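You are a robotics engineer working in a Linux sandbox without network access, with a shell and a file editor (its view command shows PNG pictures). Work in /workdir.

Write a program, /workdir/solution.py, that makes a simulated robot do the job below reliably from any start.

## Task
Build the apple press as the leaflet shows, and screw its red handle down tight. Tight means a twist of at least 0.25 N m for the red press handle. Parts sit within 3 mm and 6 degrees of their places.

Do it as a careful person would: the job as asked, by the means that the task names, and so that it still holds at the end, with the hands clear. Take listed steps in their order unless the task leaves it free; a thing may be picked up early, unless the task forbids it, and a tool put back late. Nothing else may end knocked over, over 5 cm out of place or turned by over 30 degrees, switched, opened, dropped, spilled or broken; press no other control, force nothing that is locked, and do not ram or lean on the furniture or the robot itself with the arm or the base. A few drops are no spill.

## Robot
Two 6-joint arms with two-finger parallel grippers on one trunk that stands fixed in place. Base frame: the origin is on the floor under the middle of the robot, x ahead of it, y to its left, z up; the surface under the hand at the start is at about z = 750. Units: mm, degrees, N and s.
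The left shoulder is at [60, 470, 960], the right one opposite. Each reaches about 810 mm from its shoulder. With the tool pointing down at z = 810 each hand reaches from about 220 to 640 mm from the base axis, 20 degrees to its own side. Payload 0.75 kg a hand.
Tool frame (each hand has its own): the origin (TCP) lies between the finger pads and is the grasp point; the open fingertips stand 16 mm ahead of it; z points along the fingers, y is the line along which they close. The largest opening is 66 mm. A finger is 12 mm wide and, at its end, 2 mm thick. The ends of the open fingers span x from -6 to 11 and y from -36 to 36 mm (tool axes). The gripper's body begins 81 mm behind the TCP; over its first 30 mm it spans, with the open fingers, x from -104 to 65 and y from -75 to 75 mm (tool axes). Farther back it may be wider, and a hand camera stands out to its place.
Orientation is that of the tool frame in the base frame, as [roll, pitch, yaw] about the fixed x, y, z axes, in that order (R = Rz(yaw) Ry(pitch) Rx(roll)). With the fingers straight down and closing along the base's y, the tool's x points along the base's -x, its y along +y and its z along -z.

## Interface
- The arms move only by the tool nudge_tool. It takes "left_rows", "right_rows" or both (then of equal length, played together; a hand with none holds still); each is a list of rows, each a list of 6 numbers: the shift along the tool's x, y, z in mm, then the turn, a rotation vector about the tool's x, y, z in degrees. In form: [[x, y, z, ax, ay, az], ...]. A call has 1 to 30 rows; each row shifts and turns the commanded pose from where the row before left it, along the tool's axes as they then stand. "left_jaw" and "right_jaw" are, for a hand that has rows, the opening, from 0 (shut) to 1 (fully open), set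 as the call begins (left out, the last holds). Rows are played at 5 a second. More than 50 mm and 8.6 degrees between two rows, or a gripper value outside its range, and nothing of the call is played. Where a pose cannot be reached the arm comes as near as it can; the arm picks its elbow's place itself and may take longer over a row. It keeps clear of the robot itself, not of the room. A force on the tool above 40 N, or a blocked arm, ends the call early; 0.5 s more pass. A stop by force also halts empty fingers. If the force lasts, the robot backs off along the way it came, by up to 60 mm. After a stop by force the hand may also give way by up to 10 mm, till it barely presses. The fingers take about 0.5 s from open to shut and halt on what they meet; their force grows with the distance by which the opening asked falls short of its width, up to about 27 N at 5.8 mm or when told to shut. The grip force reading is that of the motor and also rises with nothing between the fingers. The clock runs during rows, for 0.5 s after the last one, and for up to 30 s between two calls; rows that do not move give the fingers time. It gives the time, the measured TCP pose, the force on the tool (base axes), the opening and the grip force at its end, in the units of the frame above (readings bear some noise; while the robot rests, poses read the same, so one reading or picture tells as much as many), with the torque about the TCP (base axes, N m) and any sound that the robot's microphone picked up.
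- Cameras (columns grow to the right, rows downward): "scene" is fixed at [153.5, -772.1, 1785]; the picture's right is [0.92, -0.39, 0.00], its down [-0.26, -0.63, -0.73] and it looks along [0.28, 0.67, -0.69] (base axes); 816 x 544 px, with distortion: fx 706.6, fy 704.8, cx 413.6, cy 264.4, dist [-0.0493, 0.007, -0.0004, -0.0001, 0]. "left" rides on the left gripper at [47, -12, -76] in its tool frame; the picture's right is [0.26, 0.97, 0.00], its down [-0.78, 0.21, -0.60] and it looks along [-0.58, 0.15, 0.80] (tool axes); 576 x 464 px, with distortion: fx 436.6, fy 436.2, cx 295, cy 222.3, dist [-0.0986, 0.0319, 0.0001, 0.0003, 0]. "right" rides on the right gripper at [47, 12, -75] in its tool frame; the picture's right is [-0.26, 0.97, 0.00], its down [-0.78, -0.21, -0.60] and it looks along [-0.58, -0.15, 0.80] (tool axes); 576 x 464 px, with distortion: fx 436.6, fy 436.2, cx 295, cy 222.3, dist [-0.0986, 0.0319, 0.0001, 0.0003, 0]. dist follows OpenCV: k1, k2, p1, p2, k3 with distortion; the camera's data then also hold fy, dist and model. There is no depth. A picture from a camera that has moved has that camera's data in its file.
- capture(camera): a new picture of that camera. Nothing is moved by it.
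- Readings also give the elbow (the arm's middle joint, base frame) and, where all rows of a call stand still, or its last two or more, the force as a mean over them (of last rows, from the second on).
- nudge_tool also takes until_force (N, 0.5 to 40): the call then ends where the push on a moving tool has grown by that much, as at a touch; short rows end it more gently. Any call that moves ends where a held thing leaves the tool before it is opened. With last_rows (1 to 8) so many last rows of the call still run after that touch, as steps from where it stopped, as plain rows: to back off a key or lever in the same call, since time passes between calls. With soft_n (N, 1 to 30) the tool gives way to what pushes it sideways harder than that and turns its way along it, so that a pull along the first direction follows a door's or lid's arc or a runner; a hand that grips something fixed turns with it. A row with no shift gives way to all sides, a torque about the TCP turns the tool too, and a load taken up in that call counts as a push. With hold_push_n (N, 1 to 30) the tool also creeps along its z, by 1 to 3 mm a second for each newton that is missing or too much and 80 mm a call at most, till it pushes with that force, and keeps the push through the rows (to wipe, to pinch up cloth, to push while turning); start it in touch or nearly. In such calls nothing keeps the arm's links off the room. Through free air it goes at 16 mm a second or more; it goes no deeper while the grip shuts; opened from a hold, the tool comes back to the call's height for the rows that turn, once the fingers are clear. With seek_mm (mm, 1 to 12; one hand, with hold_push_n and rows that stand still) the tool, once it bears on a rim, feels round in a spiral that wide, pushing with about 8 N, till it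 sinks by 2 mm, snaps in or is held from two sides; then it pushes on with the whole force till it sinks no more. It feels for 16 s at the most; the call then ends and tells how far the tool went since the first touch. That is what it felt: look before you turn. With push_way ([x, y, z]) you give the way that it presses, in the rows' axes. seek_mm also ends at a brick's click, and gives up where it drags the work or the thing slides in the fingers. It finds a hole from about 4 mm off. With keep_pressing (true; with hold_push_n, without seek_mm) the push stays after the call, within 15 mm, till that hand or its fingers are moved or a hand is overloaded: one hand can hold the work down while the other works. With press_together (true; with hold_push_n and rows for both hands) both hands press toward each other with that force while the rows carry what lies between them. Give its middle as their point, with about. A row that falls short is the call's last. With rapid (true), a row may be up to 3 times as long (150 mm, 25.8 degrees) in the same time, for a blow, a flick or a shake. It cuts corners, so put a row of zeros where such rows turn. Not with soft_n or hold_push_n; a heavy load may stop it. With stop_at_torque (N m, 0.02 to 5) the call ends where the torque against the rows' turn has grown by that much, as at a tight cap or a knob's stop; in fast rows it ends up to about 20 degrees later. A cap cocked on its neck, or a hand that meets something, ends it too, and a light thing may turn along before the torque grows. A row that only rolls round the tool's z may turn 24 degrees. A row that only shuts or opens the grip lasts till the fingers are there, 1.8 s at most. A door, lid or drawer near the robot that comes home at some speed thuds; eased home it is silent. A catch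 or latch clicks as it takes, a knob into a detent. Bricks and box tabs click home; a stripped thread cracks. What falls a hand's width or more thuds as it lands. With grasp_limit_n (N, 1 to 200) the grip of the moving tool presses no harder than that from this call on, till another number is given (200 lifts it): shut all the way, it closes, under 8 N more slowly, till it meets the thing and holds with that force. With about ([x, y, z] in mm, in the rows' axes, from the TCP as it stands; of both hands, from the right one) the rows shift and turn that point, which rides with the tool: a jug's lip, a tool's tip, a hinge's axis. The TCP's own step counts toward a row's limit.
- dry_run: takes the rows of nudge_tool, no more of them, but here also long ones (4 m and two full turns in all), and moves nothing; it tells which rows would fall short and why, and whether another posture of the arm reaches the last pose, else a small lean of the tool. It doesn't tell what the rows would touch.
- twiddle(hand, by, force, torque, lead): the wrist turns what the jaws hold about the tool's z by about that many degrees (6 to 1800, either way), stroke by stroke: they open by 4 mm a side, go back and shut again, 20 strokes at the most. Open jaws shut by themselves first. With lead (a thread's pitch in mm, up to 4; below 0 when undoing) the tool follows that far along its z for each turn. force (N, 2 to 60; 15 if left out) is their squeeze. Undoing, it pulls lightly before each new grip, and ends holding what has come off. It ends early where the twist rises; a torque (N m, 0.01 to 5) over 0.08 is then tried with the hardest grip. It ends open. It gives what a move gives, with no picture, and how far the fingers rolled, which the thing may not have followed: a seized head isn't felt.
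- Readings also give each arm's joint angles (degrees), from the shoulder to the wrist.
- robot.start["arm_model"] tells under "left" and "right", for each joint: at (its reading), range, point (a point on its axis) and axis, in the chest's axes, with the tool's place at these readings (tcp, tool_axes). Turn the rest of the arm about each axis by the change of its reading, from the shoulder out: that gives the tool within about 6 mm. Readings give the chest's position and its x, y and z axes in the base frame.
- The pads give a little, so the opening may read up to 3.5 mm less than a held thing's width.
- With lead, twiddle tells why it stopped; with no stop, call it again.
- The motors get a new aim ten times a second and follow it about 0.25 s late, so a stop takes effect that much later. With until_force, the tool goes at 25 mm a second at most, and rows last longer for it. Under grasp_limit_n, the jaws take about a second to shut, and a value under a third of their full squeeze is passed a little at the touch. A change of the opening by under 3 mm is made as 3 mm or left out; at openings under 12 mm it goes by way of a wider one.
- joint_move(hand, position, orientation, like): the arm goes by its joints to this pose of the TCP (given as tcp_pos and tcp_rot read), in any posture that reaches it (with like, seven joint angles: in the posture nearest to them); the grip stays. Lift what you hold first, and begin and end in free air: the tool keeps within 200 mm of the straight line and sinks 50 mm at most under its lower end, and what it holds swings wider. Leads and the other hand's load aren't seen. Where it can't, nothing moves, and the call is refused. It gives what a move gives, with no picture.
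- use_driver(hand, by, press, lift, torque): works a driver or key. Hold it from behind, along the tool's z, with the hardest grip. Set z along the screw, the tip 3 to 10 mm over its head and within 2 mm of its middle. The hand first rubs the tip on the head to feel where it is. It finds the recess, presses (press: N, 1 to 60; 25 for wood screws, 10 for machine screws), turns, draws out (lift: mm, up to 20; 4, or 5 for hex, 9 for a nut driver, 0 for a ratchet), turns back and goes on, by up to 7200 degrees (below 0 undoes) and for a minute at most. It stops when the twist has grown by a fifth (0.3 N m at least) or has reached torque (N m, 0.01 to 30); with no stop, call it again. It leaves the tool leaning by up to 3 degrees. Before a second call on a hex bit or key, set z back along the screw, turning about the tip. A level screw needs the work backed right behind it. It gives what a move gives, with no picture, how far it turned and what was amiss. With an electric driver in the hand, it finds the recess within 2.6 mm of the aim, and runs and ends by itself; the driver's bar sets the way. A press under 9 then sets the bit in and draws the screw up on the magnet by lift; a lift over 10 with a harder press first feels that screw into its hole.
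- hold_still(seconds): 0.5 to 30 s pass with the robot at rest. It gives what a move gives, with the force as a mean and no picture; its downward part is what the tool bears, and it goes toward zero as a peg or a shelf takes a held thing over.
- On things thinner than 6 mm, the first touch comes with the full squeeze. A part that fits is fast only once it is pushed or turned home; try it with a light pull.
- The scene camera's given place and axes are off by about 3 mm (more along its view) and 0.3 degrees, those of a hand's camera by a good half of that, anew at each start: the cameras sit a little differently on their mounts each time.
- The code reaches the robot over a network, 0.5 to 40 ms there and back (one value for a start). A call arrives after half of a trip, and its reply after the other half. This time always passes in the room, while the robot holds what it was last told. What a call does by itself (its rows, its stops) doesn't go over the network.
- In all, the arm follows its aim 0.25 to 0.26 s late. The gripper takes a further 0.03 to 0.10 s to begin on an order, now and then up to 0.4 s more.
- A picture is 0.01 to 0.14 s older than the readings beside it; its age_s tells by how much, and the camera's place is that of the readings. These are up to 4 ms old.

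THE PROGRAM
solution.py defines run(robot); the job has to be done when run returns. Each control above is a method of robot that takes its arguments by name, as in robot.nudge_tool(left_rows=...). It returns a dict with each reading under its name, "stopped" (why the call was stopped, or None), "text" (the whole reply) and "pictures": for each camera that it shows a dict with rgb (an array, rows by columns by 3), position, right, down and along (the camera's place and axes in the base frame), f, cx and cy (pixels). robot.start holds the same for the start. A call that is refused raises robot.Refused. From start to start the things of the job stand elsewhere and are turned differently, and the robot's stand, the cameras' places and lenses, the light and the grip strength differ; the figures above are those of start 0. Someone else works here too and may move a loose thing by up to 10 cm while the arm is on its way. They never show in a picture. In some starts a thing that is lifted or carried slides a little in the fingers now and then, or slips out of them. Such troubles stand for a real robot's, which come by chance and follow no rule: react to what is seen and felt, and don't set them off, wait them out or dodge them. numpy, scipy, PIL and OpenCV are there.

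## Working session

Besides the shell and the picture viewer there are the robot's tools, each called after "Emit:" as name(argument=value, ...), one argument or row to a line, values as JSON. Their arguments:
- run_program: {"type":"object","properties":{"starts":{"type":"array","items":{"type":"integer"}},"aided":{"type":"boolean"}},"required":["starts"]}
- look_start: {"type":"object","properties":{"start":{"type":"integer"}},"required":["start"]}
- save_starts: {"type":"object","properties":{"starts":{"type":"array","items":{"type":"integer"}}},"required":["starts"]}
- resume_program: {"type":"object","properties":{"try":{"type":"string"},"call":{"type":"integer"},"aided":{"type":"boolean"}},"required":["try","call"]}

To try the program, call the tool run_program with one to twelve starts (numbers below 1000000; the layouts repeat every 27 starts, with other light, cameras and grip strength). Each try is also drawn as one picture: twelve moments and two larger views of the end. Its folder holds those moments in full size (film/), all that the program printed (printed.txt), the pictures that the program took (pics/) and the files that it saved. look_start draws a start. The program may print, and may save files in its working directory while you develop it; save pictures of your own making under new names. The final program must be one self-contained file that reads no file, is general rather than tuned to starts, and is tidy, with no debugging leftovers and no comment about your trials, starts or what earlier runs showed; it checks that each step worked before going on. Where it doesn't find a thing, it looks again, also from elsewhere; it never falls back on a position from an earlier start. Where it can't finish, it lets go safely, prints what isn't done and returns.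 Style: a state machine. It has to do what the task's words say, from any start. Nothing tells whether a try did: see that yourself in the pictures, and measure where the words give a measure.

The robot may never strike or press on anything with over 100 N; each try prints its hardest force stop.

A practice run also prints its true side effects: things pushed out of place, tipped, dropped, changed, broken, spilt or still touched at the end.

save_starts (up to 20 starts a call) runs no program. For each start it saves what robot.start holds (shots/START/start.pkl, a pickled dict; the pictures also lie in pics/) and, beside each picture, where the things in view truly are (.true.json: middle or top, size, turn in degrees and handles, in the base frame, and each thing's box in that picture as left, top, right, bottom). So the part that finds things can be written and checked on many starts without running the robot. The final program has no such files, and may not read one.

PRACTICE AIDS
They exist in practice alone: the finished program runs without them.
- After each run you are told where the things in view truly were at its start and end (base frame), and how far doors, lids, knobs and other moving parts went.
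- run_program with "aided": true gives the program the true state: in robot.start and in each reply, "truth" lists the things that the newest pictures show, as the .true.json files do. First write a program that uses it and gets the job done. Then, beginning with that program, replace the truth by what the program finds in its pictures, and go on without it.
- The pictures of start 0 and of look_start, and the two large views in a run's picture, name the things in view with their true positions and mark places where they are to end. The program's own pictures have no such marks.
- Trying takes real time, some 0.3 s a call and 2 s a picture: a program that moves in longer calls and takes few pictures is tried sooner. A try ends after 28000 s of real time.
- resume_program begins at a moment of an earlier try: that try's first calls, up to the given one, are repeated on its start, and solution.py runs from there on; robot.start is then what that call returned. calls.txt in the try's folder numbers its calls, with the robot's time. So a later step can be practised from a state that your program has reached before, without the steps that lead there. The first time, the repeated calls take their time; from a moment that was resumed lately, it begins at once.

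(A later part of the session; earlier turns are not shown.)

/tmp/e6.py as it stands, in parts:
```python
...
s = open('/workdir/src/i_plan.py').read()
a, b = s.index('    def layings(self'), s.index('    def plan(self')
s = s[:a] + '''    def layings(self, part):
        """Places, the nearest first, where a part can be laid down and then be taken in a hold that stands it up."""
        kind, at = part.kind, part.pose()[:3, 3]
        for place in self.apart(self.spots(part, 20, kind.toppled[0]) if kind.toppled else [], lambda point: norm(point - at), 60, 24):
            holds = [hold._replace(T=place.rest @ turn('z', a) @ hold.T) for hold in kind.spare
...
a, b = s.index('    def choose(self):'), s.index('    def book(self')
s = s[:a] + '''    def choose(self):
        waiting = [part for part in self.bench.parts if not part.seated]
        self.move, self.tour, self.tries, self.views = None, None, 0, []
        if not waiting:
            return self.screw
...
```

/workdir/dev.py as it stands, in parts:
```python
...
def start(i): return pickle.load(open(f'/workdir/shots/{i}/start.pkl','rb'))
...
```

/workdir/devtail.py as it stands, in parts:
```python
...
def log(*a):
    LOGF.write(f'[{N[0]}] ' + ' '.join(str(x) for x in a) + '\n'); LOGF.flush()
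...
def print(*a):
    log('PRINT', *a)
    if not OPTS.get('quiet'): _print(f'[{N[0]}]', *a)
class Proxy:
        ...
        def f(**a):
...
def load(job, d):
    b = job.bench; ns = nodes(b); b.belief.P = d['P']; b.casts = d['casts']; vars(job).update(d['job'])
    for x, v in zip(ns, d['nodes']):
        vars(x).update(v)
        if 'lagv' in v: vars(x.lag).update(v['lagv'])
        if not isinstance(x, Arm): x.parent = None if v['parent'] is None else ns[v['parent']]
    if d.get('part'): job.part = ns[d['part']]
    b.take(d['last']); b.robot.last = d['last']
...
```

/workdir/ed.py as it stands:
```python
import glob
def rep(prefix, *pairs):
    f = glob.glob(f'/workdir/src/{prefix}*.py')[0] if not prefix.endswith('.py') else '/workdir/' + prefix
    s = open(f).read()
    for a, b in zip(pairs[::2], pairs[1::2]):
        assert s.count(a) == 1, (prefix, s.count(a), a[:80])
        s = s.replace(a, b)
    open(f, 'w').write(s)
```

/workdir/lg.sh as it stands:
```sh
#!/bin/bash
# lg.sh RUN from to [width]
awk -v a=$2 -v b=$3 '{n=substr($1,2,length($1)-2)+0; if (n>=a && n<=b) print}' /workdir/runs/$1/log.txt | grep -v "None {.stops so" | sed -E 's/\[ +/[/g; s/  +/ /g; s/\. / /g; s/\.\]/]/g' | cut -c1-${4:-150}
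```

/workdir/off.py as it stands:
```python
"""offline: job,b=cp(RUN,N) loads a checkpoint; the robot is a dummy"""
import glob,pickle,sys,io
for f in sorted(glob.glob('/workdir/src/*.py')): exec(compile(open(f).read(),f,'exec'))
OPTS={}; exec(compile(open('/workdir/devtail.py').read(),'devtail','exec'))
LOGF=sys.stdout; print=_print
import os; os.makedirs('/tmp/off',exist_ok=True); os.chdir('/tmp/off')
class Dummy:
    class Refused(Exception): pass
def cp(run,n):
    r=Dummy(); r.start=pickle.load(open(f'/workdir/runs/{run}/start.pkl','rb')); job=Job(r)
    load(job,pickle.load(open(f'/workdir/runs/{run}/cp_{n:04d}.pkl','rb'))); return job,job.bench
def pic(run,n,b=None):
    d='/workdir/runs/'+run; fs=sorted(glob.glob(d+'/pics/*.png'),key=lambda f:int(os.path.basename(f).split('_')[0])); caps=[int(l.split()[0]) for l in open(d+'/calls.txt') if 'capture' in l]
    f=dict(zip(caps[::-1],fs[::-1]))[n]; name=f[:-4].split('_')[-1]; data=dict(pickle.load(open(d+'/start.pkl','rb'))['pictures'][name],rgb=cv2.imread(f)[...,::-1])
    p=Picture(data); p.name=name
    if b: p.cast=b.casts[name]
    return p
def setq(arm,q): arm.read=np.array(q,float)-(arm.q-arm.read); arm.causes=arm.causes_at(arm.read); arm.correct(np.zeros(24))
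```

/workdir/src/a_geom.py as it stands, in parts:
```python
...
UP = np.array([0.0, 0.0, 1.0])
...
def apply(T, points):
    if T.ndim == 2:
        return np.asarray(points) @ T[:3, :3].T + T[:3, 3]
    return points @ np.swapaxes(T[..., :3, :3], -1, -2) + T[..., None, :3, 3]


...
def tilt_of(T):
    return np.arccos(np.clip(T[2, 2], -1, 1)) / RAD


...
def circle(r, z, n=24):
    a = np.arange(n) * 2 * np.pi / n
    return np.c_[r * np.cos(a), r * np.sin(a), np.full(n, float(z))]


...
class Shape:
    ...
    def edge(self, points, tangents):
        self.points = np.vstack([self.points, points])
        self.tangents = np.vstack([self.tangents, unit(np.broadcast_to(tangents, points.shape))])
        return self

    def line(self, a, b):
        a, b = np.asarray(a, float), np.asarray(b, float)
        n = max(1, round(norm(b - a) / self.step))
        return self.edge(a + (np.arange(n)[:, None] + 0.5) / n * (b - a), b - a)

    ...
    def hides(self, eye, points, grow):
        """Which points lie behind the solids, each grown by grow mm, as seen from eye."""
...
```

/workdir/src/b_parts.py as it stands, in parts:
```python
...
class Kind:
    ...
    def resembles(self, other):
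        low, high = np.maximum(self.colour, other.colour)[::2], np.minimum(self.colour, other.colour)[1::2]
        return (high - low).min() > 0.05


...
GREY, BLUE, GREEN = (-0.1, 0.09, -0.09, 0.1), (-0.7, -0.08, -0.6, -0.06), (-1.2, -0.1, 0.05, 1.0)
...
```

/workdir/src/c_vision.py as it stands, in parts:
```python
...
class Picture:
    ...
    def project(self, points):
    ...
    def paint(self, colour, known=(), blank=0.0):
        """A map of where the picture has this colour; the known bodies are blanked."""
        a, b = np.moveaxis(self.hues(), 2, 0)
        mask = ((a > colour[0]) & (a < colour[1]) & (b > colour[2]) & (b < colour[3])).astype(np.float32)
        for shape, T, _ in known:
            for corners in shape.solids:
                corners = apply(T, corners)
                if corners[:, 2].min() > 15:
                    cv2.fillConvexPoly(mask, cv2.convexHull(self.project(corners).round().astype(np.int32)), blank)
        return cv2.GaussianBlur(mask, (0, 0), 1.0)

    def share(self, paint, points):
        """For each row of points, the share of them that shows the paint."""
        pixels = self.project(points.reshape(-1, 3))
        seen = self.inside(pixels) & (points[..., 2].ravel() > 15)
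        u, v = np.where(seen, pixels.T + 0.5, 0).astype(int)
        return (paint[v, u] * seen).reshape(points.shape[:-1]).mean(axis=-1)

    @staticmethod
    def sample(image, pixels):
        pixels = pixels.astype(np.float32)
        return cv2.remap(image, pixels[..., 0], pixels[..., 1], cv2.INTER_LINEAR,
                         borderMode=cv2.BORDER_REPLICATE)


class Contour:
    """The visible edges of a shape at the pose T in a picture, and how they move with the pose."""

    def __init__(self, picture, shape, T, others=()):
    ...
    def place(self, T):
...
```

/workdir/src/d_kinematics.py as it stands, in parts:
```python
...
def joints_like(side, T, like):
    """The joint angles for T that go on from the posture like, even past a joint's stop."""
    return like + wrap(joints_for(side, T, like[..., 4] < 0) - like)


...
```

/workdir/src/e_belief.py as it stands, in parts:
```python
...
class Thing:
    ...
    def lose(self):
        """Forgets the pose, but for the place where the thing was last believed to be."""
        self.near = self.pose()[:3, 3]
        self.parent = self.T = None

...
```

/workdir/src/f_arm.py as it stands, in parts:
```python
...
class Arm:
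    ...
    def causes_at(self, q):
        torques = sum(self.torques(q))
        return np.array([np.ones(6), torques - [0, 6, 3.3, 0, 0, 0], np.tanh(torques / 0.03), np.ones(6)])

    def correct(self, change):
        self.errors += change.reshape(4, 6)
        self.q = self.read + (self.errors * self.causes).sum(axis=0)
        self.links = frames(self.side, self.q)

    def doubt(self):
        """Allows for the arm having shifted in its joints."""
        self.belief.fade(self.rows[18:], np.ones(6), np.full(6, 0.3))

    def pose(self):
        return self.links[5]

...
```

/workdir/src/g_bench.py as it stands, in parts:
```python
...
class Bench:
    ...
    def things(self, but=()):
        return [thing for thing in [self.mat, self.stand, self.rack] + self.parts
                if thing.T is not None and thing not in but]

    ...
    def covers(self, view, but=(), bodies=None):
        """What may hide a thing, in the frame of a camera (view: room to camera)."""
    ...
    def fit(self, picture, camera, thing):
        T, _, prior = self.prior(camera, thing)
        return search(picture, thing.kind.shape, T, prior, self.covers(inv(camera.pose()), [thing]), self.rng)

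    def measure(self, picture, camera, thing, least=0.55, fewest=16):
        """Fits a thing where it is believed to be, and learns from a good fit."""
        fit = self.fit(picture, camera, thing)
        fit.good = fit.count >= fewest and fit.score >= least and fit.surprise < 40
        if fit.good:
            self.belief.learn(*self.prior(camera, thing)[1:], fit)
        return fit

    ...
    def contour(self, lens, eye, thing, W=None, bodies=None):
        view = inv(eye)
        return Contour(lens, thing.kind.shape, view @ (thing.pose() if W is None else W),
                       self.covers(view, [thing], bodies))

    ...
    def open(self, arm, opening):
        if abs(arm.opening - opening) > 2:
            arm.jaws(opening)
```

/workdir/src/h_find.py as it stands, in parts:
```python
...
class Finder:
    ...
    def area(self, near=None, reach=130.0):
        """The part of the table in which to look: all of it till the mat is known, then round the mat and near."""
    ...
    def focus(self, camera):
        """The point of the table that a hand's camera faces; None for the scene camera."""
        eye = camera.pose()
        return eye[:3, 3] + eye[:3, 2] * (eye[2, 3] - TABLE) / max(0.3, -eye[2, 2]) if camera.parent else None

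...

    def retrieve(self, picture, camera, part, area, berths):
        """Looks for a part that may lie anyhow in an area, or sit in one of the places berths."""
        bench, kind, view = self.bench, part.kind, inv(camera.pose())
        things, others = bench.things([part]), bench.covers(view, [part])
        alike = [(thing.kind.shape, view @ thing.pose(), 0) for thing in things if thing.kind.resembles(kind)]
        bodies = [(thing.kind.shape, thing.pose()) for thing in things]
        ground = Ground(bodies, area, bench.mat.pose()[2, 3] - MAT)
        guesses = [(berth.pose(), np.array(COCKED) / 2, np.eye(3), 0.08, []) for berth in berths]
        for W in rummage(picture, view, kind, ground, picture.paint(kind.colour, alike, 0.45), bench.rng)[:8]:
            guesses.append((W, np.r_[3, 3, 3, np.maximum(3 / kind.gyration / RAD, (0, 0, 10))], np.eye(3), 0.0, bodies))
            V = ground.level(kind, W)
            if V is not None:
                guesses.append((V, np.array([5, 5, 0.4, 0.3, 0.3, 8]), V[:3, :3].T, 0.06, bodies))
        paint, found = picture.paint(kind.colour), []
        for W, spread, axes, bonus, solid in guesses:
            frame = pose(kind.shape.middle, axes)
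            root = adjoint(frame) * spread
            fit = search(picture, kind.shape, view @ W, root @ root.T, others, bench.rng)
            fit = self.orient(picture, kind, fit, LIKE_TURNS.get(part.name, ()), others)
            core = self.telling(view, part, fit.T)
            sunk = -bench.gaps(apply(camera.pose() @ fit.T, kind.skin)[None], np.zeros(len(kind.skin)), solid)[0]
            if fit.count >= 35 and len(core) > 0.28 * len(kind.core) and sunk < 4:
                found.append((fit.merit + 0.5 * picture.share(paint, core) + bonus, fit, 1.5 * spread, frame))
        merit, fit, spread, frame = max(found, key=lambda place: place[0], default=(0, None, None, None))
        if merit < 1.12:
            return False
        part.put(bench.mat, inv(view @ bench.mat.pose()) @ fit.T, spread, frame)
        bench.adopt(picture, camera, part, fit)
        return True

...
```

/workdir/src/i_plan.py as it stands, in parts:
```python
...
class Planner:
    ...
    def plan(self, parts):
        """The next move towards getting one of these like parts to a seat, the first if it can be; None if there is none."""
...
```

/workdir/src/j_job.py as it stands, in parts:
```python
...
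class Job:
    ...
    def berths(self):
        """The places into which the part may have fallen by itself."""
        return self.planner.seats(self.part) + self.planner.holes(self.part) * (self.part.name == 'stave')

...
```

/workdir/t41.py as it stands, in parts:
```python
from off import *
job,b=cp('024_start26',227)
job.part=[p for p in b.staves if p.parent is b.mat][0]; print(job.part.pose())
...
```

View /workdir/v/a.png

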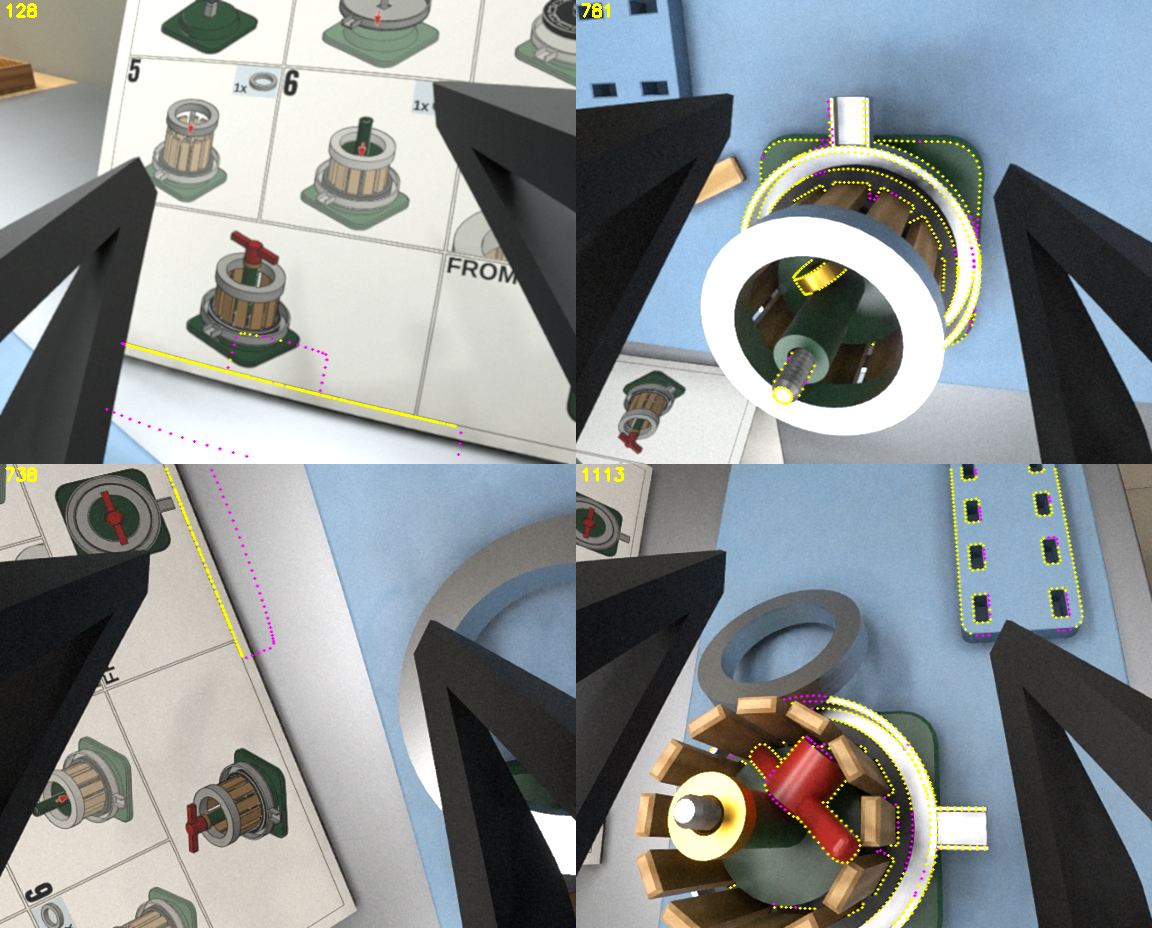

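```bash
cd /workdir && sed -n 90,282p src/c_vision.py
```

```text
                back = inv(place)
                keep[keep] = ~other.hides(back[:3, 3], apply(back, seen[keep]), grow)
        self.picture, self.points, self.tangents = picture, points[keep], tangents[keep]
        self.place(T)
        long = self.length > 0.25 * picture.focal[0] / apply(T, self.points)[:, 2]
        self.points, self.tangents = self.points[long], self.tangents[long]
        self.place(T)

    def __len__(self):
        return len(self.points)

    def place(self, T):
        project, seen = self.picture.project, apply(T, self.points)
        self.pixels = project(seen)
        along = project(seen + self.tangents @ T[:3, :3].T) - self.pixels
        self.length = norm(along, axis=1)
        self.normals = unit(along)[:, ::-1] * [1, -1]
        self.motion = np.empty((len(seen), 2, 6))
        for k, axis in enumerate(np.eye(3)):
            for column, step in ((k, axis), (k + 3, np.cross(axis, self.points) * RAD)):
                self.motion[:, :, column] = 20 * (project(seen + 0.05 * step @ T[:3, :3].T) - self.pixels)
        self.across = np.einsum('ni,nik->nk', self.normals, self.motion)

    def match(self, twists, scale):
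        """For each twist of the pose, the share of the contour that lies on a like edge."""
        picture = self.picture
        some = slice(None, None, 1 + len(self) // 220)
        bins = np.round(np.arctan2(self.normals[some, 1], self.normals[some, 0]) / np.pi * picture.BINS)
        at = self.pixels[some, :, None] + self.motion[some] @ twists.T + 0.5
        u = np.clip(at[:, 0], 0, picture.width - 1).astype(int)
        v = np.clip(at[:, 1], 0, picture.height - 1).astype(int)
        gaps = picture.gaps[bins.astype(int)[:, None] % picture.BINS, v, u]
        return np.exp(-0.5 * (np.arange(256) / 4 / scale) ** 2)[gaps].mean(axis=0)

    def offsets(self, scale):
        """The way to the likeliest edge along each normal (pixels), and its weight."""
        steps = np.arange(-np.ceil(2.5 * scale) - 1, np.ceil(2.5 * scale) + 1.1, 0.5)
        along = self.normals[:, None, ::-1] * [1, -1]
        at = self.pixels[:, None] + steps[:, None] * self.normals[:, None]
        slope = 0
        for aside in (-1.5, 0, 1.5):
            gx, gy = (Picture.sample(g, at + aside * along) for g in (self.picture.gx, self.picture.gy))
            slope = slope + (gx * self.normals[:, None, :1] + gy * self.normals[:, None, 1:]) / 3
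        power = np.sqrt((slope ** 2).mean(axis=2))
        left, mid, right = power[:, :-2], power[:, 1:-1], power[:, 2:]
        peak = (mid >= left) & (mid > right)
        where = steps[1:-1] + 0.25 * (right - left) / np.maximum(2 * mid - left - right, 1e-6) * peak
        clear = mid ** 3 / (mid ** 3 + (1.1 * self.picture.faint) ** 3)
        weight = peak * clear * np.exp(-0.5 * (where / scale) ** 2)
        best = (weight * mid ** 0.3).argmax(axis=1)
        rows = np.arange(len(self))
        return where[rows, best], weight[rows, best]


class Fit:
    """A shape's pose in a picture, refined from a guess under a normal prior about T0."""
    NOISE = 0.5

    def __init__(self, picture, shape, T0, prior, others, guess, scales=(2.5, 1.8, 1.2, 1.0, 1.0)):
        self.T, self.score, self.merit, self.count = guess, 0.0, -1.0, 0
        self.contour = contour = Contour(picture, shape, guess, others)
        if len(contour) < 8:
            return
        stiffness = inv(prior)
        for scale in scales:
            offset, weight = contour.offsets(scale)
            weighted = contour.across.T * weight / self.NOISE ** 2 / max(1.0, weight.sum() / 40)
            self.information, pull = weighted @ contour.across, weighted @ offset
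            off = twist(inv(T0) @ self.T)
            step = np.linalg.solve(self.information + stiffness, pull - stiffness @ off)
            self.T = self.T @ small(step)
            contour.place(self.T)
        self.off = twist(inv(T0) @ self.T)
        self.surprise = self.off @ stiffness @ self.off
        self.weight = contour.offsets(1.0)[1]
        self.score, self.count = self.weight.mean(), len(contour)
        self.merit = self.score - 0.004 * self.surprise


def search(picture, shape, T0, prior, others, rng):
    """The best fit within the prior: annealed sampling on the edge map, then refinement."""
    contour = Contour(picture, shape, T0, others)
    if len(contour) < 8:
        return Fit(picture, shape, T0, prior, others, T0)
    root, stiffness = np.linalg.cholesky(prior), inv(prior)
    metric = contour.across.T @ contour.across / len(contour)
    extents = np.sqrt(np.maximum(np.linalg.eigvalsh(root.T @ metric @ root), 0))
    scale = 1.5
    while np.prod(np.maximum(1, 2.2 * extents / scale)) > 2500:
        scale *= 1.25
    twists = 1.2 * rng.standard_normal((5000, 6)) @ root.T
    twists[0] = 0
    while True:
        merit = contour.match(twists, scale) - 0.004 * ((twists @ stiffness) * twists).sum(axis=1)
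        best = twists[distinct(twists @ np.linalg.cholesky(metric + 1e-6 * np.eye(6)), merit, 12, 0.8 * scale, 400)]
        if scale < 1.2:
            break
        jitter = np.linalg.cholesky(inv(stiffness + metric / (0.45 * scale) ** 2))
        twists = np.repeat(best, 130, axis=0)
        twists += rng.standard_normal(twists.shape) @ jitter.T * (np.arange(len(twists)) % 130 > 0)[:, None]
        scale /= 1.4
    fits = [Fit(picture, shape, T0, prior, others, T0 @ small(d)) for d in best[:4]]
    first = max(fits, key=lambda fit: fit.merit)
    return Fit(picture, shape, T0, prior, others, first.T, (1.5, 1.0, 1.0))


def scan(picture, view, kind, rests, area, paint, others, rng):
    """Looks for a part all over an area of the room (view: room to camera), lying as in rests.

    Gives (merit, pose in the room) of the best places, best first.
    """
    step = float(np.clip(kind.shape.radius / 12, 3, 8))
    grid = np.stack(np.meshgrid(np.arange(*area[:2], step), np.arange(*area[2:], step), [0.0]), -1).reshape(-1, 3)
    shares = np.array([picture.share(paint, apply(view, grid[:, None] + apply(rest, kind.core))) for rest in rests])
    around = np.stack(np.meshgrid(*[np.arange(-24, 24.1, 2.0)] * 2, [0.0]), -1).reshape(-1, 3)
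    seeds = []
    while len(seeds) < 240 and shares.max() > 0.3:
        r, g = np.unravel_index(shares.argmax(), shares.shape)
        shares[r, np.abs(grid - grid[g]).max(axis=1) < 36] = 0
        W = pose(grid[g]) @ rests[r]
        contour = Contour(picture, kind.shape, view @ W, others)
        if len(contour) >= 12:
            scale = max(1.5, 2 * picture.focal[0] / (view @ W)[2, 3])
            merits = (contour.match(np.c_[around @ W[:3, :3], 0 * around], scale)
                      + 0.5 * picture.share(paint, apply(view, around[:, None] + apply(W, kind.core))))
            seeds.append((merits.max(), pose(around[merits.argmax()]) @ W))
    found = []
    for _, W in sorted(seeds, key=lambda seed: -seed[0])[:6]:
        level = adjoint(pose(R=W[:3, :3].T))
        prior = level @ np.diag(np.square([4, 4, 1.5, 1, 1, 6])) @ level.T
        fit = search(picture, kind.shape, view @ W, prior, others, rng)
        found.append((fit.score + 0.5 * picture.share(paint, apply(fit.T, kind.core)), inv(view) @ fit.T))
    return sorted(found, key=lambda place: -place[0])


class Ground:
    """The heights of some bodies' tops over an area, a cell to the square millimetre."""

    def __init__(self, bodies, area, level):
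        self.origin, self.size = area[::2], (area[1::2] - area[::2]).astype(int)
        heights = np.full(self.size[::-1], level, np.float32)
        solids = [apply(T, corners) for shape, T in bodies for corners in shape.solids]
        for corners in sorted(solids, key=lambda corners: corners[:, 2].max()):
            outline = cv2.convexHull((corners[:, :2] - self.origin).round().astype(np.int32))
            cv2.fillConvexPoly(heights, outline, corners[:, 2].max())
        self.heights = cv2.erode(heights, np.ones((3, 3), np.uint8)).T

    def under(self, points):
        cells = np.clip(points[..., :2] - self.origin, 0, self.size - 1).astype(int)
        return self.heights[cells[..., 0], cells[..., 1]]

    def drop(self, kind, W):
        """Lets the poses W down till the part touches; gives how far (mm) its middle then overhangs its support."""
        skin = apply(W, kind.skin)
        gaps = skin[..., 2] - self.under(skin)
        least = gaps.min(axis=1)
        W[:, 2, 3] -= least
        levers = (skin - skin.mean(axis=1, keepdims=True)) @ circle(1, 0, 8).T
        return np.maximum(0, -(levers - 6 * (gaps - least[:, None])[..., None]).max(axis=1).min(axis=1))

    def level(self, kind, W):
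        """The pose near W in which the part stands or lies plainly on something level; None if there is none."""
        ups = np.array([(rest @ turn('z', a))[2, :3] for rest in [np.eye(4)] + kind.toppled for a in range(0, 360, kind.sides)])
        up = W[:3, :3] @ ups[(ups @ W[2, :3]).argmax()]
        middle = apply(W, kind.shape.middle)
        V = (pose(middle) @ small(np.r_[0, 0, 0, unit(np.cross(up, UP)) * np.arccos(min(up[2], 1)) / RAD]) @ pose(-middle) @ W)[None]
        return V[0] if up[2] > 0.9 and self.drop(kind, V)[0] < 1 else None


def rummage(picture, view, kind, ground, paint, rng):
    """Poses in the room, likeliest first, in which a part lies anyhow on the ground and covers the paint."""
    spots = rng.uniform([*ground.origin, 0], [*ground.origin + ground.size, kind.shape.radius / 2], (200000, 3))
    spots[:, 2] += ground.under(spots)
    spots, n = spots[picture.share(paint, apply(view, spots)[:, None]) > 0.8], 9000
    if not len(spots):
        return []
    W = (turn('z', rng.uniform(0, 360, n)) @ turn('x', rng.normal(0, 25, n) * rng.integers(2, size=n))
         @ turn('z', rng.uniform(0, 360, n)) @ rng.choice([np.eye(4)] + kind.toppled, n))
    W[:, :3, 3] = rng.choice(spots, n) - np.einsum('nij,nj->ni', W[:, :3, :3], rng.choice(kind.core, n))
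    middle, extents = kind.skin.mean(axis=0), kind.skin.std(axis=0)
    for reach in (7, 5, 3, 2, 1.2, 0):
        overhang = ground.drop(kind, W)
        middles, axes = apply(W, middle[None])[:, 0], W[:, :3, :3]
        size = norm(np.einsum('ni,nij->nj', unit(middles - inv(view)[:3, 3]), axes) * extents.min() / extents, axis=1)
        merits = (2 * picture.share(paint, apply(view @ W, kind.core)) - 1) * size ** 0.5 - 0.003 * overhang
        best = distinct(np.c_[middles, (axes * extents @ axes.swapaxes(1, 2)).reshape(-1, 9)], merits, 24, 9 + reach)
        if not reach:
            return [W[k] for k in best if merits[k] > 0]
        best = np.repeat(best, 120)
        steps = rng.normal(0, reach, (len(best), 6)) * (np.arange(len(best)) % 120 > 0)[:, None]
        W = W[best]
        W[:, :3, :3] = W[:, :3, :3] @ Rotation.from_rotvec(steps[:, 3:] / kind.gyration).as_matrix()
        W[:, :3, 3] = middles[best] + steps[:, :3] - W[:, :3, :3] @ middle
```

```bash
cd /workdir && cat > e1.py <<'E'
from ed import rep
rep('c', '''        self.merit = self.score - 0.004 * self.surprise
''', '''        self.merit = self.score - 0.004 * self.surprise

    def variety(self):
        """The least share of the matched edges that runs across any one direction; near 0 if they form one line."""
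        normals = self.contour.normals
        return np.linalg.eigvalsh(normals.T * self.weight @ normals / (self.weight.sum() + 1e-9))[0]
''')
rep('h', '''            if fit.count >= 35 and len(core) > 0.28 * len(kind.core) and sunk < 4:
''', '''            if fit.count >= 35 and len(core) > 0.28 * len(kind.core) and sunk < 4 and (part.name == 'stave' or fit.variety() > 0.1):
''')
E
PYTHONPATH=/workdir python3 e1.py; ./lg.sh 025_start89 105 128 | grep -E "==|swing|found|see . stand" | cut -c1-90; ls runs/025_start89 | grep cp_01; ./lg.sh 025_start87 724 738 | grep -E "==|swing|found|see . stand" | cut -c1-90; ls runs/025_start87 | grep cp_07 | head -4; grep capture runs/025_start89/calls.txt | awk '$1>104 && $1<130' | cut -c1-60;  grep capture runs/025_start87/calls.txt | awk '$1>723 && $1<739' | cut -c1-60
```

```text
[105] == recover seated 1 t 171.8
[105] == persist seated 1 t 171.8
[107] == search seated 1 t 175.2
[108] swing l [-38 33 72 -5 72 -88] miss [0.1 0.2 -0.4 -0 0.3 0.4] w0.0
[111] see l stand n125 s0.81 u5 d255 OK off [0.6 0.7 -0.7 0.2 -0.3 0.1] sd [0.5 0.6 0.6 0.
[112] swing l [0 -64 156 0 38 0] miss [-0 0.3 0.1 0.6 -0.1 -0.4] w66.0
[113] swing r [0 -64 156 0 38 0] miss [-0.5 0.4 0.1 0.9 -0.1 -0.5] w66.0
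[116] swing l [-65 -64 156 0 38 0] miss [0 0.1 -0 -0.5 -0.2 0.1] w66.0
[117] swing r [-65 -64 156 0 38 0] miss [-0.5 -0.1 -0 0.4 -0 -1 ] w66.0
[119] found s floor n498 s0.84 [754.2 -12.3 820.7] yaw 26.6 tilt 59.2
[119] == inspect seated 1 t 198.4
[120] swing r [-28 -29 105 7 -21 78] miss [0.4 -0.4 0.1 -0.5 0.4 1 ] w66.0
[121] swing r [26 38 79 -2 -35 157] miss [0.5 -0.2 0.1 -0.5 -0.1 -0.2] w66.0
[122] swing r [30 42 77 -3 -36 162] miss [0 0.1 -0.2 -0.5 0 0.5] w66.0
[123] swing r [33 46 75 -3 -37 167] miss [0.2 -0 0.1 0.5 -0 -0.6] w66.0
[124] swing r [33 48 75 -3 -40 166] miss [-0.2 0 -0 -0.3 -0.2 0.9] w66.0
[125] swing r [33 51 75 -3 -42 166] miss [-0.1 0.1 -0 0.3 -0 0.2] w66.0
[126] swing r [33 54 74 -3 -44 166] miss [-0 0.1 -0.1 -0.5 -0.2 -0.1] w66.0
[128] found r floor n410 s0.90 [665.3 -63.2 820.7] yaw 57.4 tilt 52.3
[128] == found seated 1 t 218.3
[128] == plan seated 1 t 218.3
[128] == recover seated 1 t 218.3
[128] == inspect seated 1 t 218.3
cp_0107.pkl
cp_0119.pkl
cp_0128.pkl
cp_0136.pkl
cp_0140.pkl
cp_0142.pkl
cp_0144.pkl
cp_0146.pkl
cp_0148.pkl
cp_0150.pkl
cp_0152.pkl
cp_0154.pkl
cp_0156.pkl
cp_0180.pkl
[724] == recover seated 14 t 1064.5
[724] == persist seated 14 t 1064.5
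[726] == search seated 14 t 1068.0
[727] swing l [-46 28 72 15 87 17] miss [0.1 0.1 -0.2 -0.1 0 -0.2] w0.0
[730] see l stand n84 s0.83 u9 d308 OK off [0.2 0.5 0.8 0.3 -0.2 -0 ] sd [0.5 0.4 0.6 0.2 
[730] found l hoop n171 s0.57 [683.2 46.7 778.4] yaw 1.9 tilt 34.2
[730] == inspect seated 14 t 1072.0
[731] swing l [-41 36 63 -0 58 -50] miss [0.2 0.1 -0.1 -0.2 -0.1 0.5] w65.9
[732] swing l [-39 39 59 -8 44 -83] miss [0 -0 -0.1 0.2 -0.3 -0.1] w65.9
[733] swing l [-39 43 55 -7 44 -84] miss [-0.1 -0.1 0.3 0 0.1 -0.2] w65.9
[734] swing l [-39 47 50 -7 45 -84] miss [-0 0.3 -0.5 0.2 0.4 0.2] w65.9
[735] swing l [-39 50 46 -7 45 -84] miss [-0.1 -0.3 0.5 0.1 -0.2 0 ] w65.9
[736] swing l [-39 54 42 -7 46 -85] miss [0 -0 0.1 -0.3 -0.2 0.1] w65.9
[738] found l hoop n166 s0.80 [710.3 -47.6 772.1] yaw 4.0 tilt 44.5
[738] == found seated 14 t 1082.0
[738] == plan seated 14 t 1082.0
[738] == recover seated 14 t 1082.0
[738] == inspect seated 14 t 1082.0
cp_0703.pkl
cp_0726.pkl
cp_0730.pkl
cp_0738.pkl
111 179.3 s capture
115 188.1 s capture
119 198.4 s capture
128 218.3 s capture
730 1072.0 s capture
738 1082.0 s capture
```

```bash
cd /workdir && cat > t43.py <<'E'
from off import *
import time
tiles=[]
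for run,c,n,name,q in (('025_start89',107,111,'floor',[-38,33,72,-5,72,-88]),('025_start89',119,119,'floor',None),('025_start87',730,730,'hoop',None),('024_start12',121,121,'floor',None),('024_start12',64,64,'pan',None)):
    job,b=cp(run,c); part=getattr(b,name); part.parent=part.T=None
    p=pic(run,n,b); cam=b.scene if p.name=='scene' else getattr(b,p.name).camera
    if q:
        setq(b.left,q); b.left.doubt(); b.left.doubt(); LOGF=open('/dev/null','w')
        for m in (b.stand,b.pan,b.stand): b.measure(p,cam,m)
    job.part=part; f=job.finder; t=time.time()
    for k in range(3):
        part.parent=part.T=None
        ok=f.retrieve(p,cam,part,f.area(f.focus(cam),220),job.berths())
        print(run,n,ok, ok and (apply(part.pose(),part.kind.shape.middle).round(0),round(tilt_of(part.pose()))),round(time.time()-t,1))
    im=p.rgb.copy()
    if ok:
        for u,v in b.contour(p,cam.pose(),part).pixels: cv2.circle(im,(int(u),int(v)),1,(255,255,0),-1)
    tiles.append(cv2.resize(im,(576,464)))
cv2.imwrite('/workdir/v/a.png',np.hstack(tiles[:3])[...,::-1])
E
python3 t43.py | grep -v "^\["
```

```text
025_start89 111 False False 0.7
025_start89 111 False False 1.3
025_start89 111 False False 1.8
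025_start89 119 False False 1.8
025_start89 119 False False 3.8
025_start89 119 False False 5.9
025_start87 730 False False 0.8
025_start87 730 False False 1.4
025_start87 730 False False 2.4
024_start12 121 True (array([454., 319., 780.]), 5) 1.4
024_start12 121 True (array([454., 319., 780.]), 5) 2.6
024_start12 121 True (array([454., 319., 780.]), 5) 3.9
024_start12 64 True (array([483., 292., 787.]), 13) 4.5
024_start12 64 True (array([483., 295., 788.]), 16) 9.0
024_start12 64 True (array([483., 292., 787.]), 13) 13.7
```

View /workdir/v/a.png

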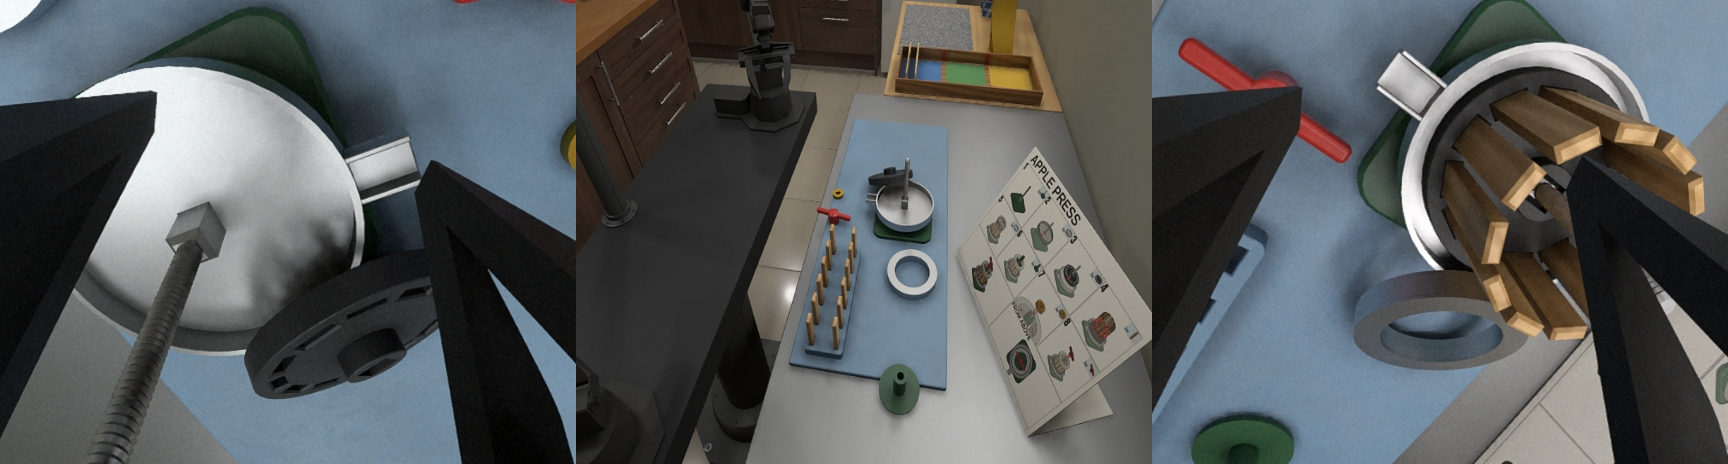

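```bash
cd /workdir && cat > e1.py <<'E'
from ed import rep
rep('c', '''        for shape, T, _ in known:
            for corners in shape.solids:
                corners = apply(T, corners)
                if corners[:, 2].min() > 15:
                    cv2.fillConvexPoly(mask, cv2.convexHull(self.project(corners).round().astype(np.int32)), blank)
        return cv2.GaussianBlur(mask, (0, 0), 1.0)
''', '''        for shape, T, _ in known:
            for corners in shape.solids:
                self.fill(mask, apply(T, corners), blank)
        return cv2.GaussianBlur(mask, (0, 0), 1.0)

    def fill(self, image, points, value):
        """Fills the hull of the points that lie before the camera."""
        points = points[points[:, 2] > 15]
        if len(points) > 2:
            cv2.fillConvexPoly(image, cv2.convexHull(self.project(points).round().astype(np.int32)), value)
        return image

    def lined(self, T, points, tangents, reach):
        """For each pose T, the share of these edge points that lie within about reach mm of a like edge."""
        seen = apply(T, points)
        pixels = self.project(seen)
        along = self.project(apply(T, points + tangents)) - pixels
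        bins = np.round(np.arctan2(-along[..., 0], along[..., 1]) / np.pi * self.BINS).astype(int) % self.BINS
        inside = self.inside(pixels) & (seen[..., 2] > 15)
        u, v = np.moveaxis(np.where(inside[..., None], pixels + 0.5, 0).astype(int), 2, 0)
        gaps = self.gaps[bins, v, u] / 4 * seen[..., 2] / self.focal[0]
        weights = norm(along, axis=2) * np.abs(seen[..., 2]) / self.focal[0]
        return (np.exp(-0.5 * (gaps / reach) ** 2) * inside * weights).mean(axis=1)
''',
'''    middle, extents = kind.skin.mean(axis=0), kind.skin.std(axis=0)
''', '''    middle, extents = kind.skin.mean(axis=0), kind.skin.std(axis=0)
    rims = np.flatnonzero(~kind.shape.hides(900 * UP, kind.shape.points, -0.25))
    rims = rng.choice(rims[norm(kind.shape.points[rims, :2], axis=1) > 40], 48) if kind.colour == GREY else ()
''',
'''- 0.003 * overhang
''', '''- 0.003 * overhang
        if len(rims):
            merits = 0.35 * merits + picture.lined(view @ W, kind.shape.points[rims], kind.shape.tangents[rims], 1.2 + 0.7 * reach)
''')
rep('h', '''        things, others = bench.things([part]), bench.covers(view, [part])
        alike = [(thing.kind.shape, view @ thing.pose(), 0) for thing in things if thing.kind.resembles(kind)]
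        bodies = [(thing.kind.shape, thing.pose()) for thing in things]
''', '''        others = bench.covers(view, [part])
        bodies = [(thing.kind.shape, thing.pose()) for thing in bench.things([part])]
''', '''picture.paint(kind.colour, alike, 0.45), bench.rng)[:8]''', '''self.clues(picture, view, part), bench.rng)[:8]''',
'''    def retrieve(self''', '''    def clues(self, picture, view, part):
        """A map of a part's colour, undecided where things of a like colour are known to be."""
        bench, grey = self.bench, part.kind.colour == GREY
        unlike = [thing for thing in bench.things() if thing is part or not thing.kind.resembles(part.kind)]
        paint = picture.paint(part.kind.colour, bench.covers(view, unlike, None if grey else []), 0.45)
        if grey:
            paint *= picture.fill(np.full_like(paint, 0.45), apply(view @ bench.mat.pose(), bench.mat.kind.shape.points), 1.0)
        return paint

    def retrieve(self''')
E
PYTHONPATH=/workdir python3 e1.py; cat > t43.py <<'E'
from off import *
import time
tiles=[];paints=[]
for run,c,n,name,q in (('025_start89',107,111,'floor',[-38,33,72,-5,72,-88]),('025_start89',119,119,'floor',None),('025_start87',730,730,'hoop',None),('024_start12',121,121,'floor',None),('024_start12',64,64,'pan',None),('024_start25',103,103,'floor',None),('024_start26',146,146,'floor',None),('024_start26',84,84,'pan',None)):
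    job,b=cp(run,c); part=getattr(b,name); part.parent=part.T=None
    p=pic(run,n,b); cam=b.scene if p.name=='scene' else getattr(b,p.name).camera; LOGF=open('/dev/null','w')
    if q:
        setq(b.left,q); b.left.doubt(); b.left.doubt()
        for m in (b.stand,b.pan,b.stand): b.measure(p,cam,m)
    job.part=part; f=job.finder; t=time.time(); res=[]
    for k in range(4):
        part.parent=part.T=None
        ok=f.retrieve(p,cam,part,f.area(f.focus(cam),220),job.berths())
        res.append(str(ok and (apply(part.pose(),part.kind.shape.middle).round(0).tolist(),round(tilt_of(part.pose())))))
    print(run,n,*res,round(time.time()-t,1))
    im=p.rgb.copy()
    if ok:
        for u,v in b.contour(p,cam.pose(),part).pixels: cv2.circle(im,(int(u),int(v)),1,(255,255,0),-1)
    tiles.append(cv2.resize(im,(480,386))); paints.append(cv2.resize((f.clues(p,inv(cam.pose()),part)*255).astype(np.uint8)[...,None].repeat(3,2),(480,386)))
cv2.imwrite('/workdir/v/a.png',np.vstack([np.hstack(tiles[:3]),np.hstack(paints[:3])])[...,::-1])
E
python3 t43.py
```

```text
[0]   see l stand n55 s0.58 u5 d251 OK off [-4.   3.9  1.5  0.4  0.6 -0. ] sd [4.4 4.8 4.8 0.6 0.7 0.6]
[0]   see l pan n134 s0.41 u14 d220 BAD off [ 0.9  0.6  4.1  0.3  0.9 -1.1] sd [0.5 0.7 2.2 0.5 0.4 0.5]
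[0]   see l stand n77 s0.47 u1 d249 BAD off [-0.2 -0.1  2.2  0.  -0.1 -0. ] sd [0.5 0.6 2.2 0.4 0.3 0.3]
025_start89 111 False False False False 3.9
[0]   found s floor n436 s0.75 [481.2 266.4 802.3] yaw -157.1 tilt 31.4
025_start89 119 False False ([478.0, 273.0, 815.0], 31) False 5.6
[0]   found l hoop n208 s0.88 [556.8  60.4 789.6] yaw -164.5 tilt 26.2
[0]   found l hoop n208 s0.88 [556.8  60.5 789.6] yaw -149.3 tilt 26.2
[0]   found l hoop n208 s0.88 [556.9  60.4 789.5] yaw 66.5 tilt 26.2
[0]   found l hoop n207 s0.88 [556.9  60.4 789.5] yaw 166.8 tilt 26.2
025_start87 730 ([558.0, 56.0, 798.0], 26) ([558.0, 56.0, 798.0], 26) ([558.0, 56.0, 798.0], 26) ([558.0, 56.0, 798.0], 26) 3.9
[0]   found l floor n328 s0.82 [453.9 318.1 765.5] yaw 165.1 tilt 5.2
[0]   found l floor n328 s0.82 [453.9 318.1 765.5] yaw 105.1 tilt 5.2
[0]   found l floor n328 s0.82 [453.9 318.1 765.5] yaw 165.1 tilt 5.2
[0]   found l floor n328 s0.82 [453.9 318.1 765.5] yaw 45.1 tilt 5.2
024_start12 121 ([454.0, 319.0, 780.0], 5) ([454.0, 319.0, 780.0], 5) ([454.0, 319.0, 780.0], 5) ([454.0, 319.0, 780.0], 5) 6.4
[0]   found l pan n367 s0.80 [496.6 289.4 777.1] yaw 177.2 tilt 13.2
[0]   found l pan n366 s0.80 [496.6 289.4 777.1] yaw 177.2 tilt 13.2
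[0]   found l pan n366 s0.80 [496.6 289.4 777.1] yaw 177.2 tilt 13.2
[0]   found l pan n366 s0.80 [496.6 289.4 777.1] yaw 177.2 tilt 13.2
024_start12 64 ([483.0, 292.0, 787.0], 13) ([483.0, 292.0, 787.0], 13) ([483.0, 292.0, 787.0], 13) ([483.0, 292.0, 787.0], 13) 19.3
[0]   found l floor n455 s0.75 [368.4 407.6 780.7] yaw 129.1 tilt 15.0
[0]   found l floor n455 s0.75 [368.4 407.6 780.7] yaw 39.1 tilt 15.0
[0]   found l floor n455 s0.75 [368.4 407.6 780.7] yaw -50.9 tilt 15.0
[0]   found l floor n455 s0.75 [368.4 407.6 780.7] yaw 129.1 tilt 15.0
024_start25 103 ([370.0, 411.0, 795.0], 15) ([370.0, 411.0, 795.0], 15) ([370.0, 411.0, 795.0], 15) ([370.0, 411.0, 795.0], 15) 5.3
[0]   found l floor n586 s0.82 [471.  344.5 779.7] yaw 47.4 tilt 16.6
[0]   found l floor n586 s0.82 [471.  344.6 779.7] yaw 137.4 tilt 16.6
[0]   found l floor n586 s0.82 [471.  344.5 779.7] yaw 47.4 tilt 16.6
[0]   found l floor n586 s0.82 [471.  344.6 779.7] yaw 137.4 tilt 16.6
024_start26 146 ([475.0, 346.0, 794.0], 17) ([475.0, 346.0, 794.0], 17) ([475.0, 346.0, 794.0], 17) ([475.0, 346.0, 794.0], 17) 5.8
[0]   found l pan n431 s0.84 [586.6 300.7 761.4] yaw -177.4 tilt 0.1
[0]   found l pan n431 s0.84 [586.6 300.7 761.4] yaw -177.4 tilt 0.1
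[0]   found l pan n431 s0.84 [586.6 300.7 761.4] yaw -177.4 tilt 0.1
[0]   found l pan n431 s0.84 [586.6 300.7 761.4] yaw -177.4 tilt 0.1
024_start26 84 ([573.0, 300.0, 771.0], 0) ([573.0, 300.0, 771.0], 0) ([573.0, 300.0, 771.0], 0) ([573.0, 300.0, 771.0], 0) 36.4
```

```bash
cd /workdir && ls runs/025_start89/pics | head -4; cat >> off.py <<'E'
def atpic(b,run,n):
    """picture n, with its arm put where it was"""
    import json
    d='/workdir/runs/'+run; fs=sorted(glob.glob(d+'/pics/*.png'),key=lambda f:int(os.path.basename(f).split('_')[0])); caps=[int(l.split()[0]) for l in open(d+'/calls.txt') if 'capture' in l]
    f=dict(zip(caps[::-1],fs[::-1]))[n]; p=pic(run,n,b)
    if p.name=='scene': return p,b.scene
    st=pickle.load(open(d+'/start.pkl','rb')); s=p.name; arm=getattr(b,s); j=json.load(open(f[:-4]+'.json'))
    tool0=pose(st[s+'_tcp_pos'],Rotation.from_euler('xyz',st[s+'_tcp_rot'],True).as_matrix())
    told=pose(j['position'],Rotation.from_matrix(np.array([j['right'],j['down'],j['along']],float).T).as_matrix())
    T=told@inv(inv(tool0)@b.lenses[s].told)
    like=[np.array(l.split('[')[2].split(']')[0].split(),float) for l in open(d+'/log.txt') if f' swing {s[0]} ' in l and int(l[1:l.index(']')])<n][-1]
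    arm.read=joints_like(s,T,like); arm.causes=arm.causes_at(arm.read); arm.correct(np.zeros(24)); arm.doubt(); arm.opening=66
    for m in [x for x in (b.pan,b.floor) if x.seated]+[b.rack,b.stand]: b.measure(p,arm.camera,m,0.62)
    return p,arm.camera
E
cat > t44.py <<'E'
from off import *
import time
job,b=cp('025_start89',107); p,cam=atpic(b,'025_start89',111); part=job.part; f=job.finder
for k in range(3):
    part.parent=part.T=None
    ok=f.retrieve(p,cam,part,f.area(f.focus(cam),220),job.berths())
    print(ok)
if ok: m=job.planner.plan([part]); print(m and (m.arm.side,m.merit,m.place.final))
job,b=cp('025_start87',730); p,cam=atpic(b,'025_start87',730); part=job.part; f=job.finder; part.lose()
f.retrieve(p,cam,part,f.area(f.focus(cam),220),job.berths()); m=job.planner.plan([part]); print(m and (m.arm.side,m.merit,m.place.final))
E
python3 t44.py
```

```text
000_left.json
000_left.png
000_right.json
000_right.png
[0]   see l pan n278 s0.70 u1 d229 OK off [ 1.2 -1.6 -1.2 -0.2 -0.3 -0.3] sd [2.9 3.3 3.5 0.6 0.6 0.6]
[0]   see l rack nothing
[0]   see l stand n125 s0.81 u5 d256 OK off [ 0.7 -0.2 -0.1  0.  -0.3  0.3] sd [0.5 0.8 0.8 0.3 0.3 0.3]
[0]   found l floor n429 s0.66 [481.1 269.9 798.6] yaw -72.7 tilt 33.0
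True
False
[0]   found l floor n430 s0.66 [481.1 269.9 798.6] yaw -162.8 tilt 33.0
True
('left', np.float64(4.9447684653106405), True)
[0]   see l pan n258 s0.79 u1 d282 OK off [ 0.4 -1.2 -0.1  0.1  0.1  0.1] sd [2.9 3.5 3.5 0.5 0.5 0.5]
[0]   see l floor n204 s0.86 u4 d278 OK off [ 0.2 -0.4  0.1 -0.  -0.  -0. ] sd [0.4 0.3 0.7 0.3 0.3 0.2]
[0]   see l rack n34 s0.86 u1 d386 OK off [ 0.3  0.  -0.2  0.  -0.1  0.1] sd [0.7 0.4 1.1 0.3 0.3 0.2]
[0]   see l stand n86 s0.83 u5 d308 OK off [ 0.2  0.4  0.8  0.2 -0.2  0. ] sd [0.5 0.4 0.7 0.3 0.3 0.2]
[0]   found l hoop n207 s0.88 [556.9  60.3 789.5] yaw 128.0 tilt 26.0
('left', np.float64(3.9678070206221303), True)
```

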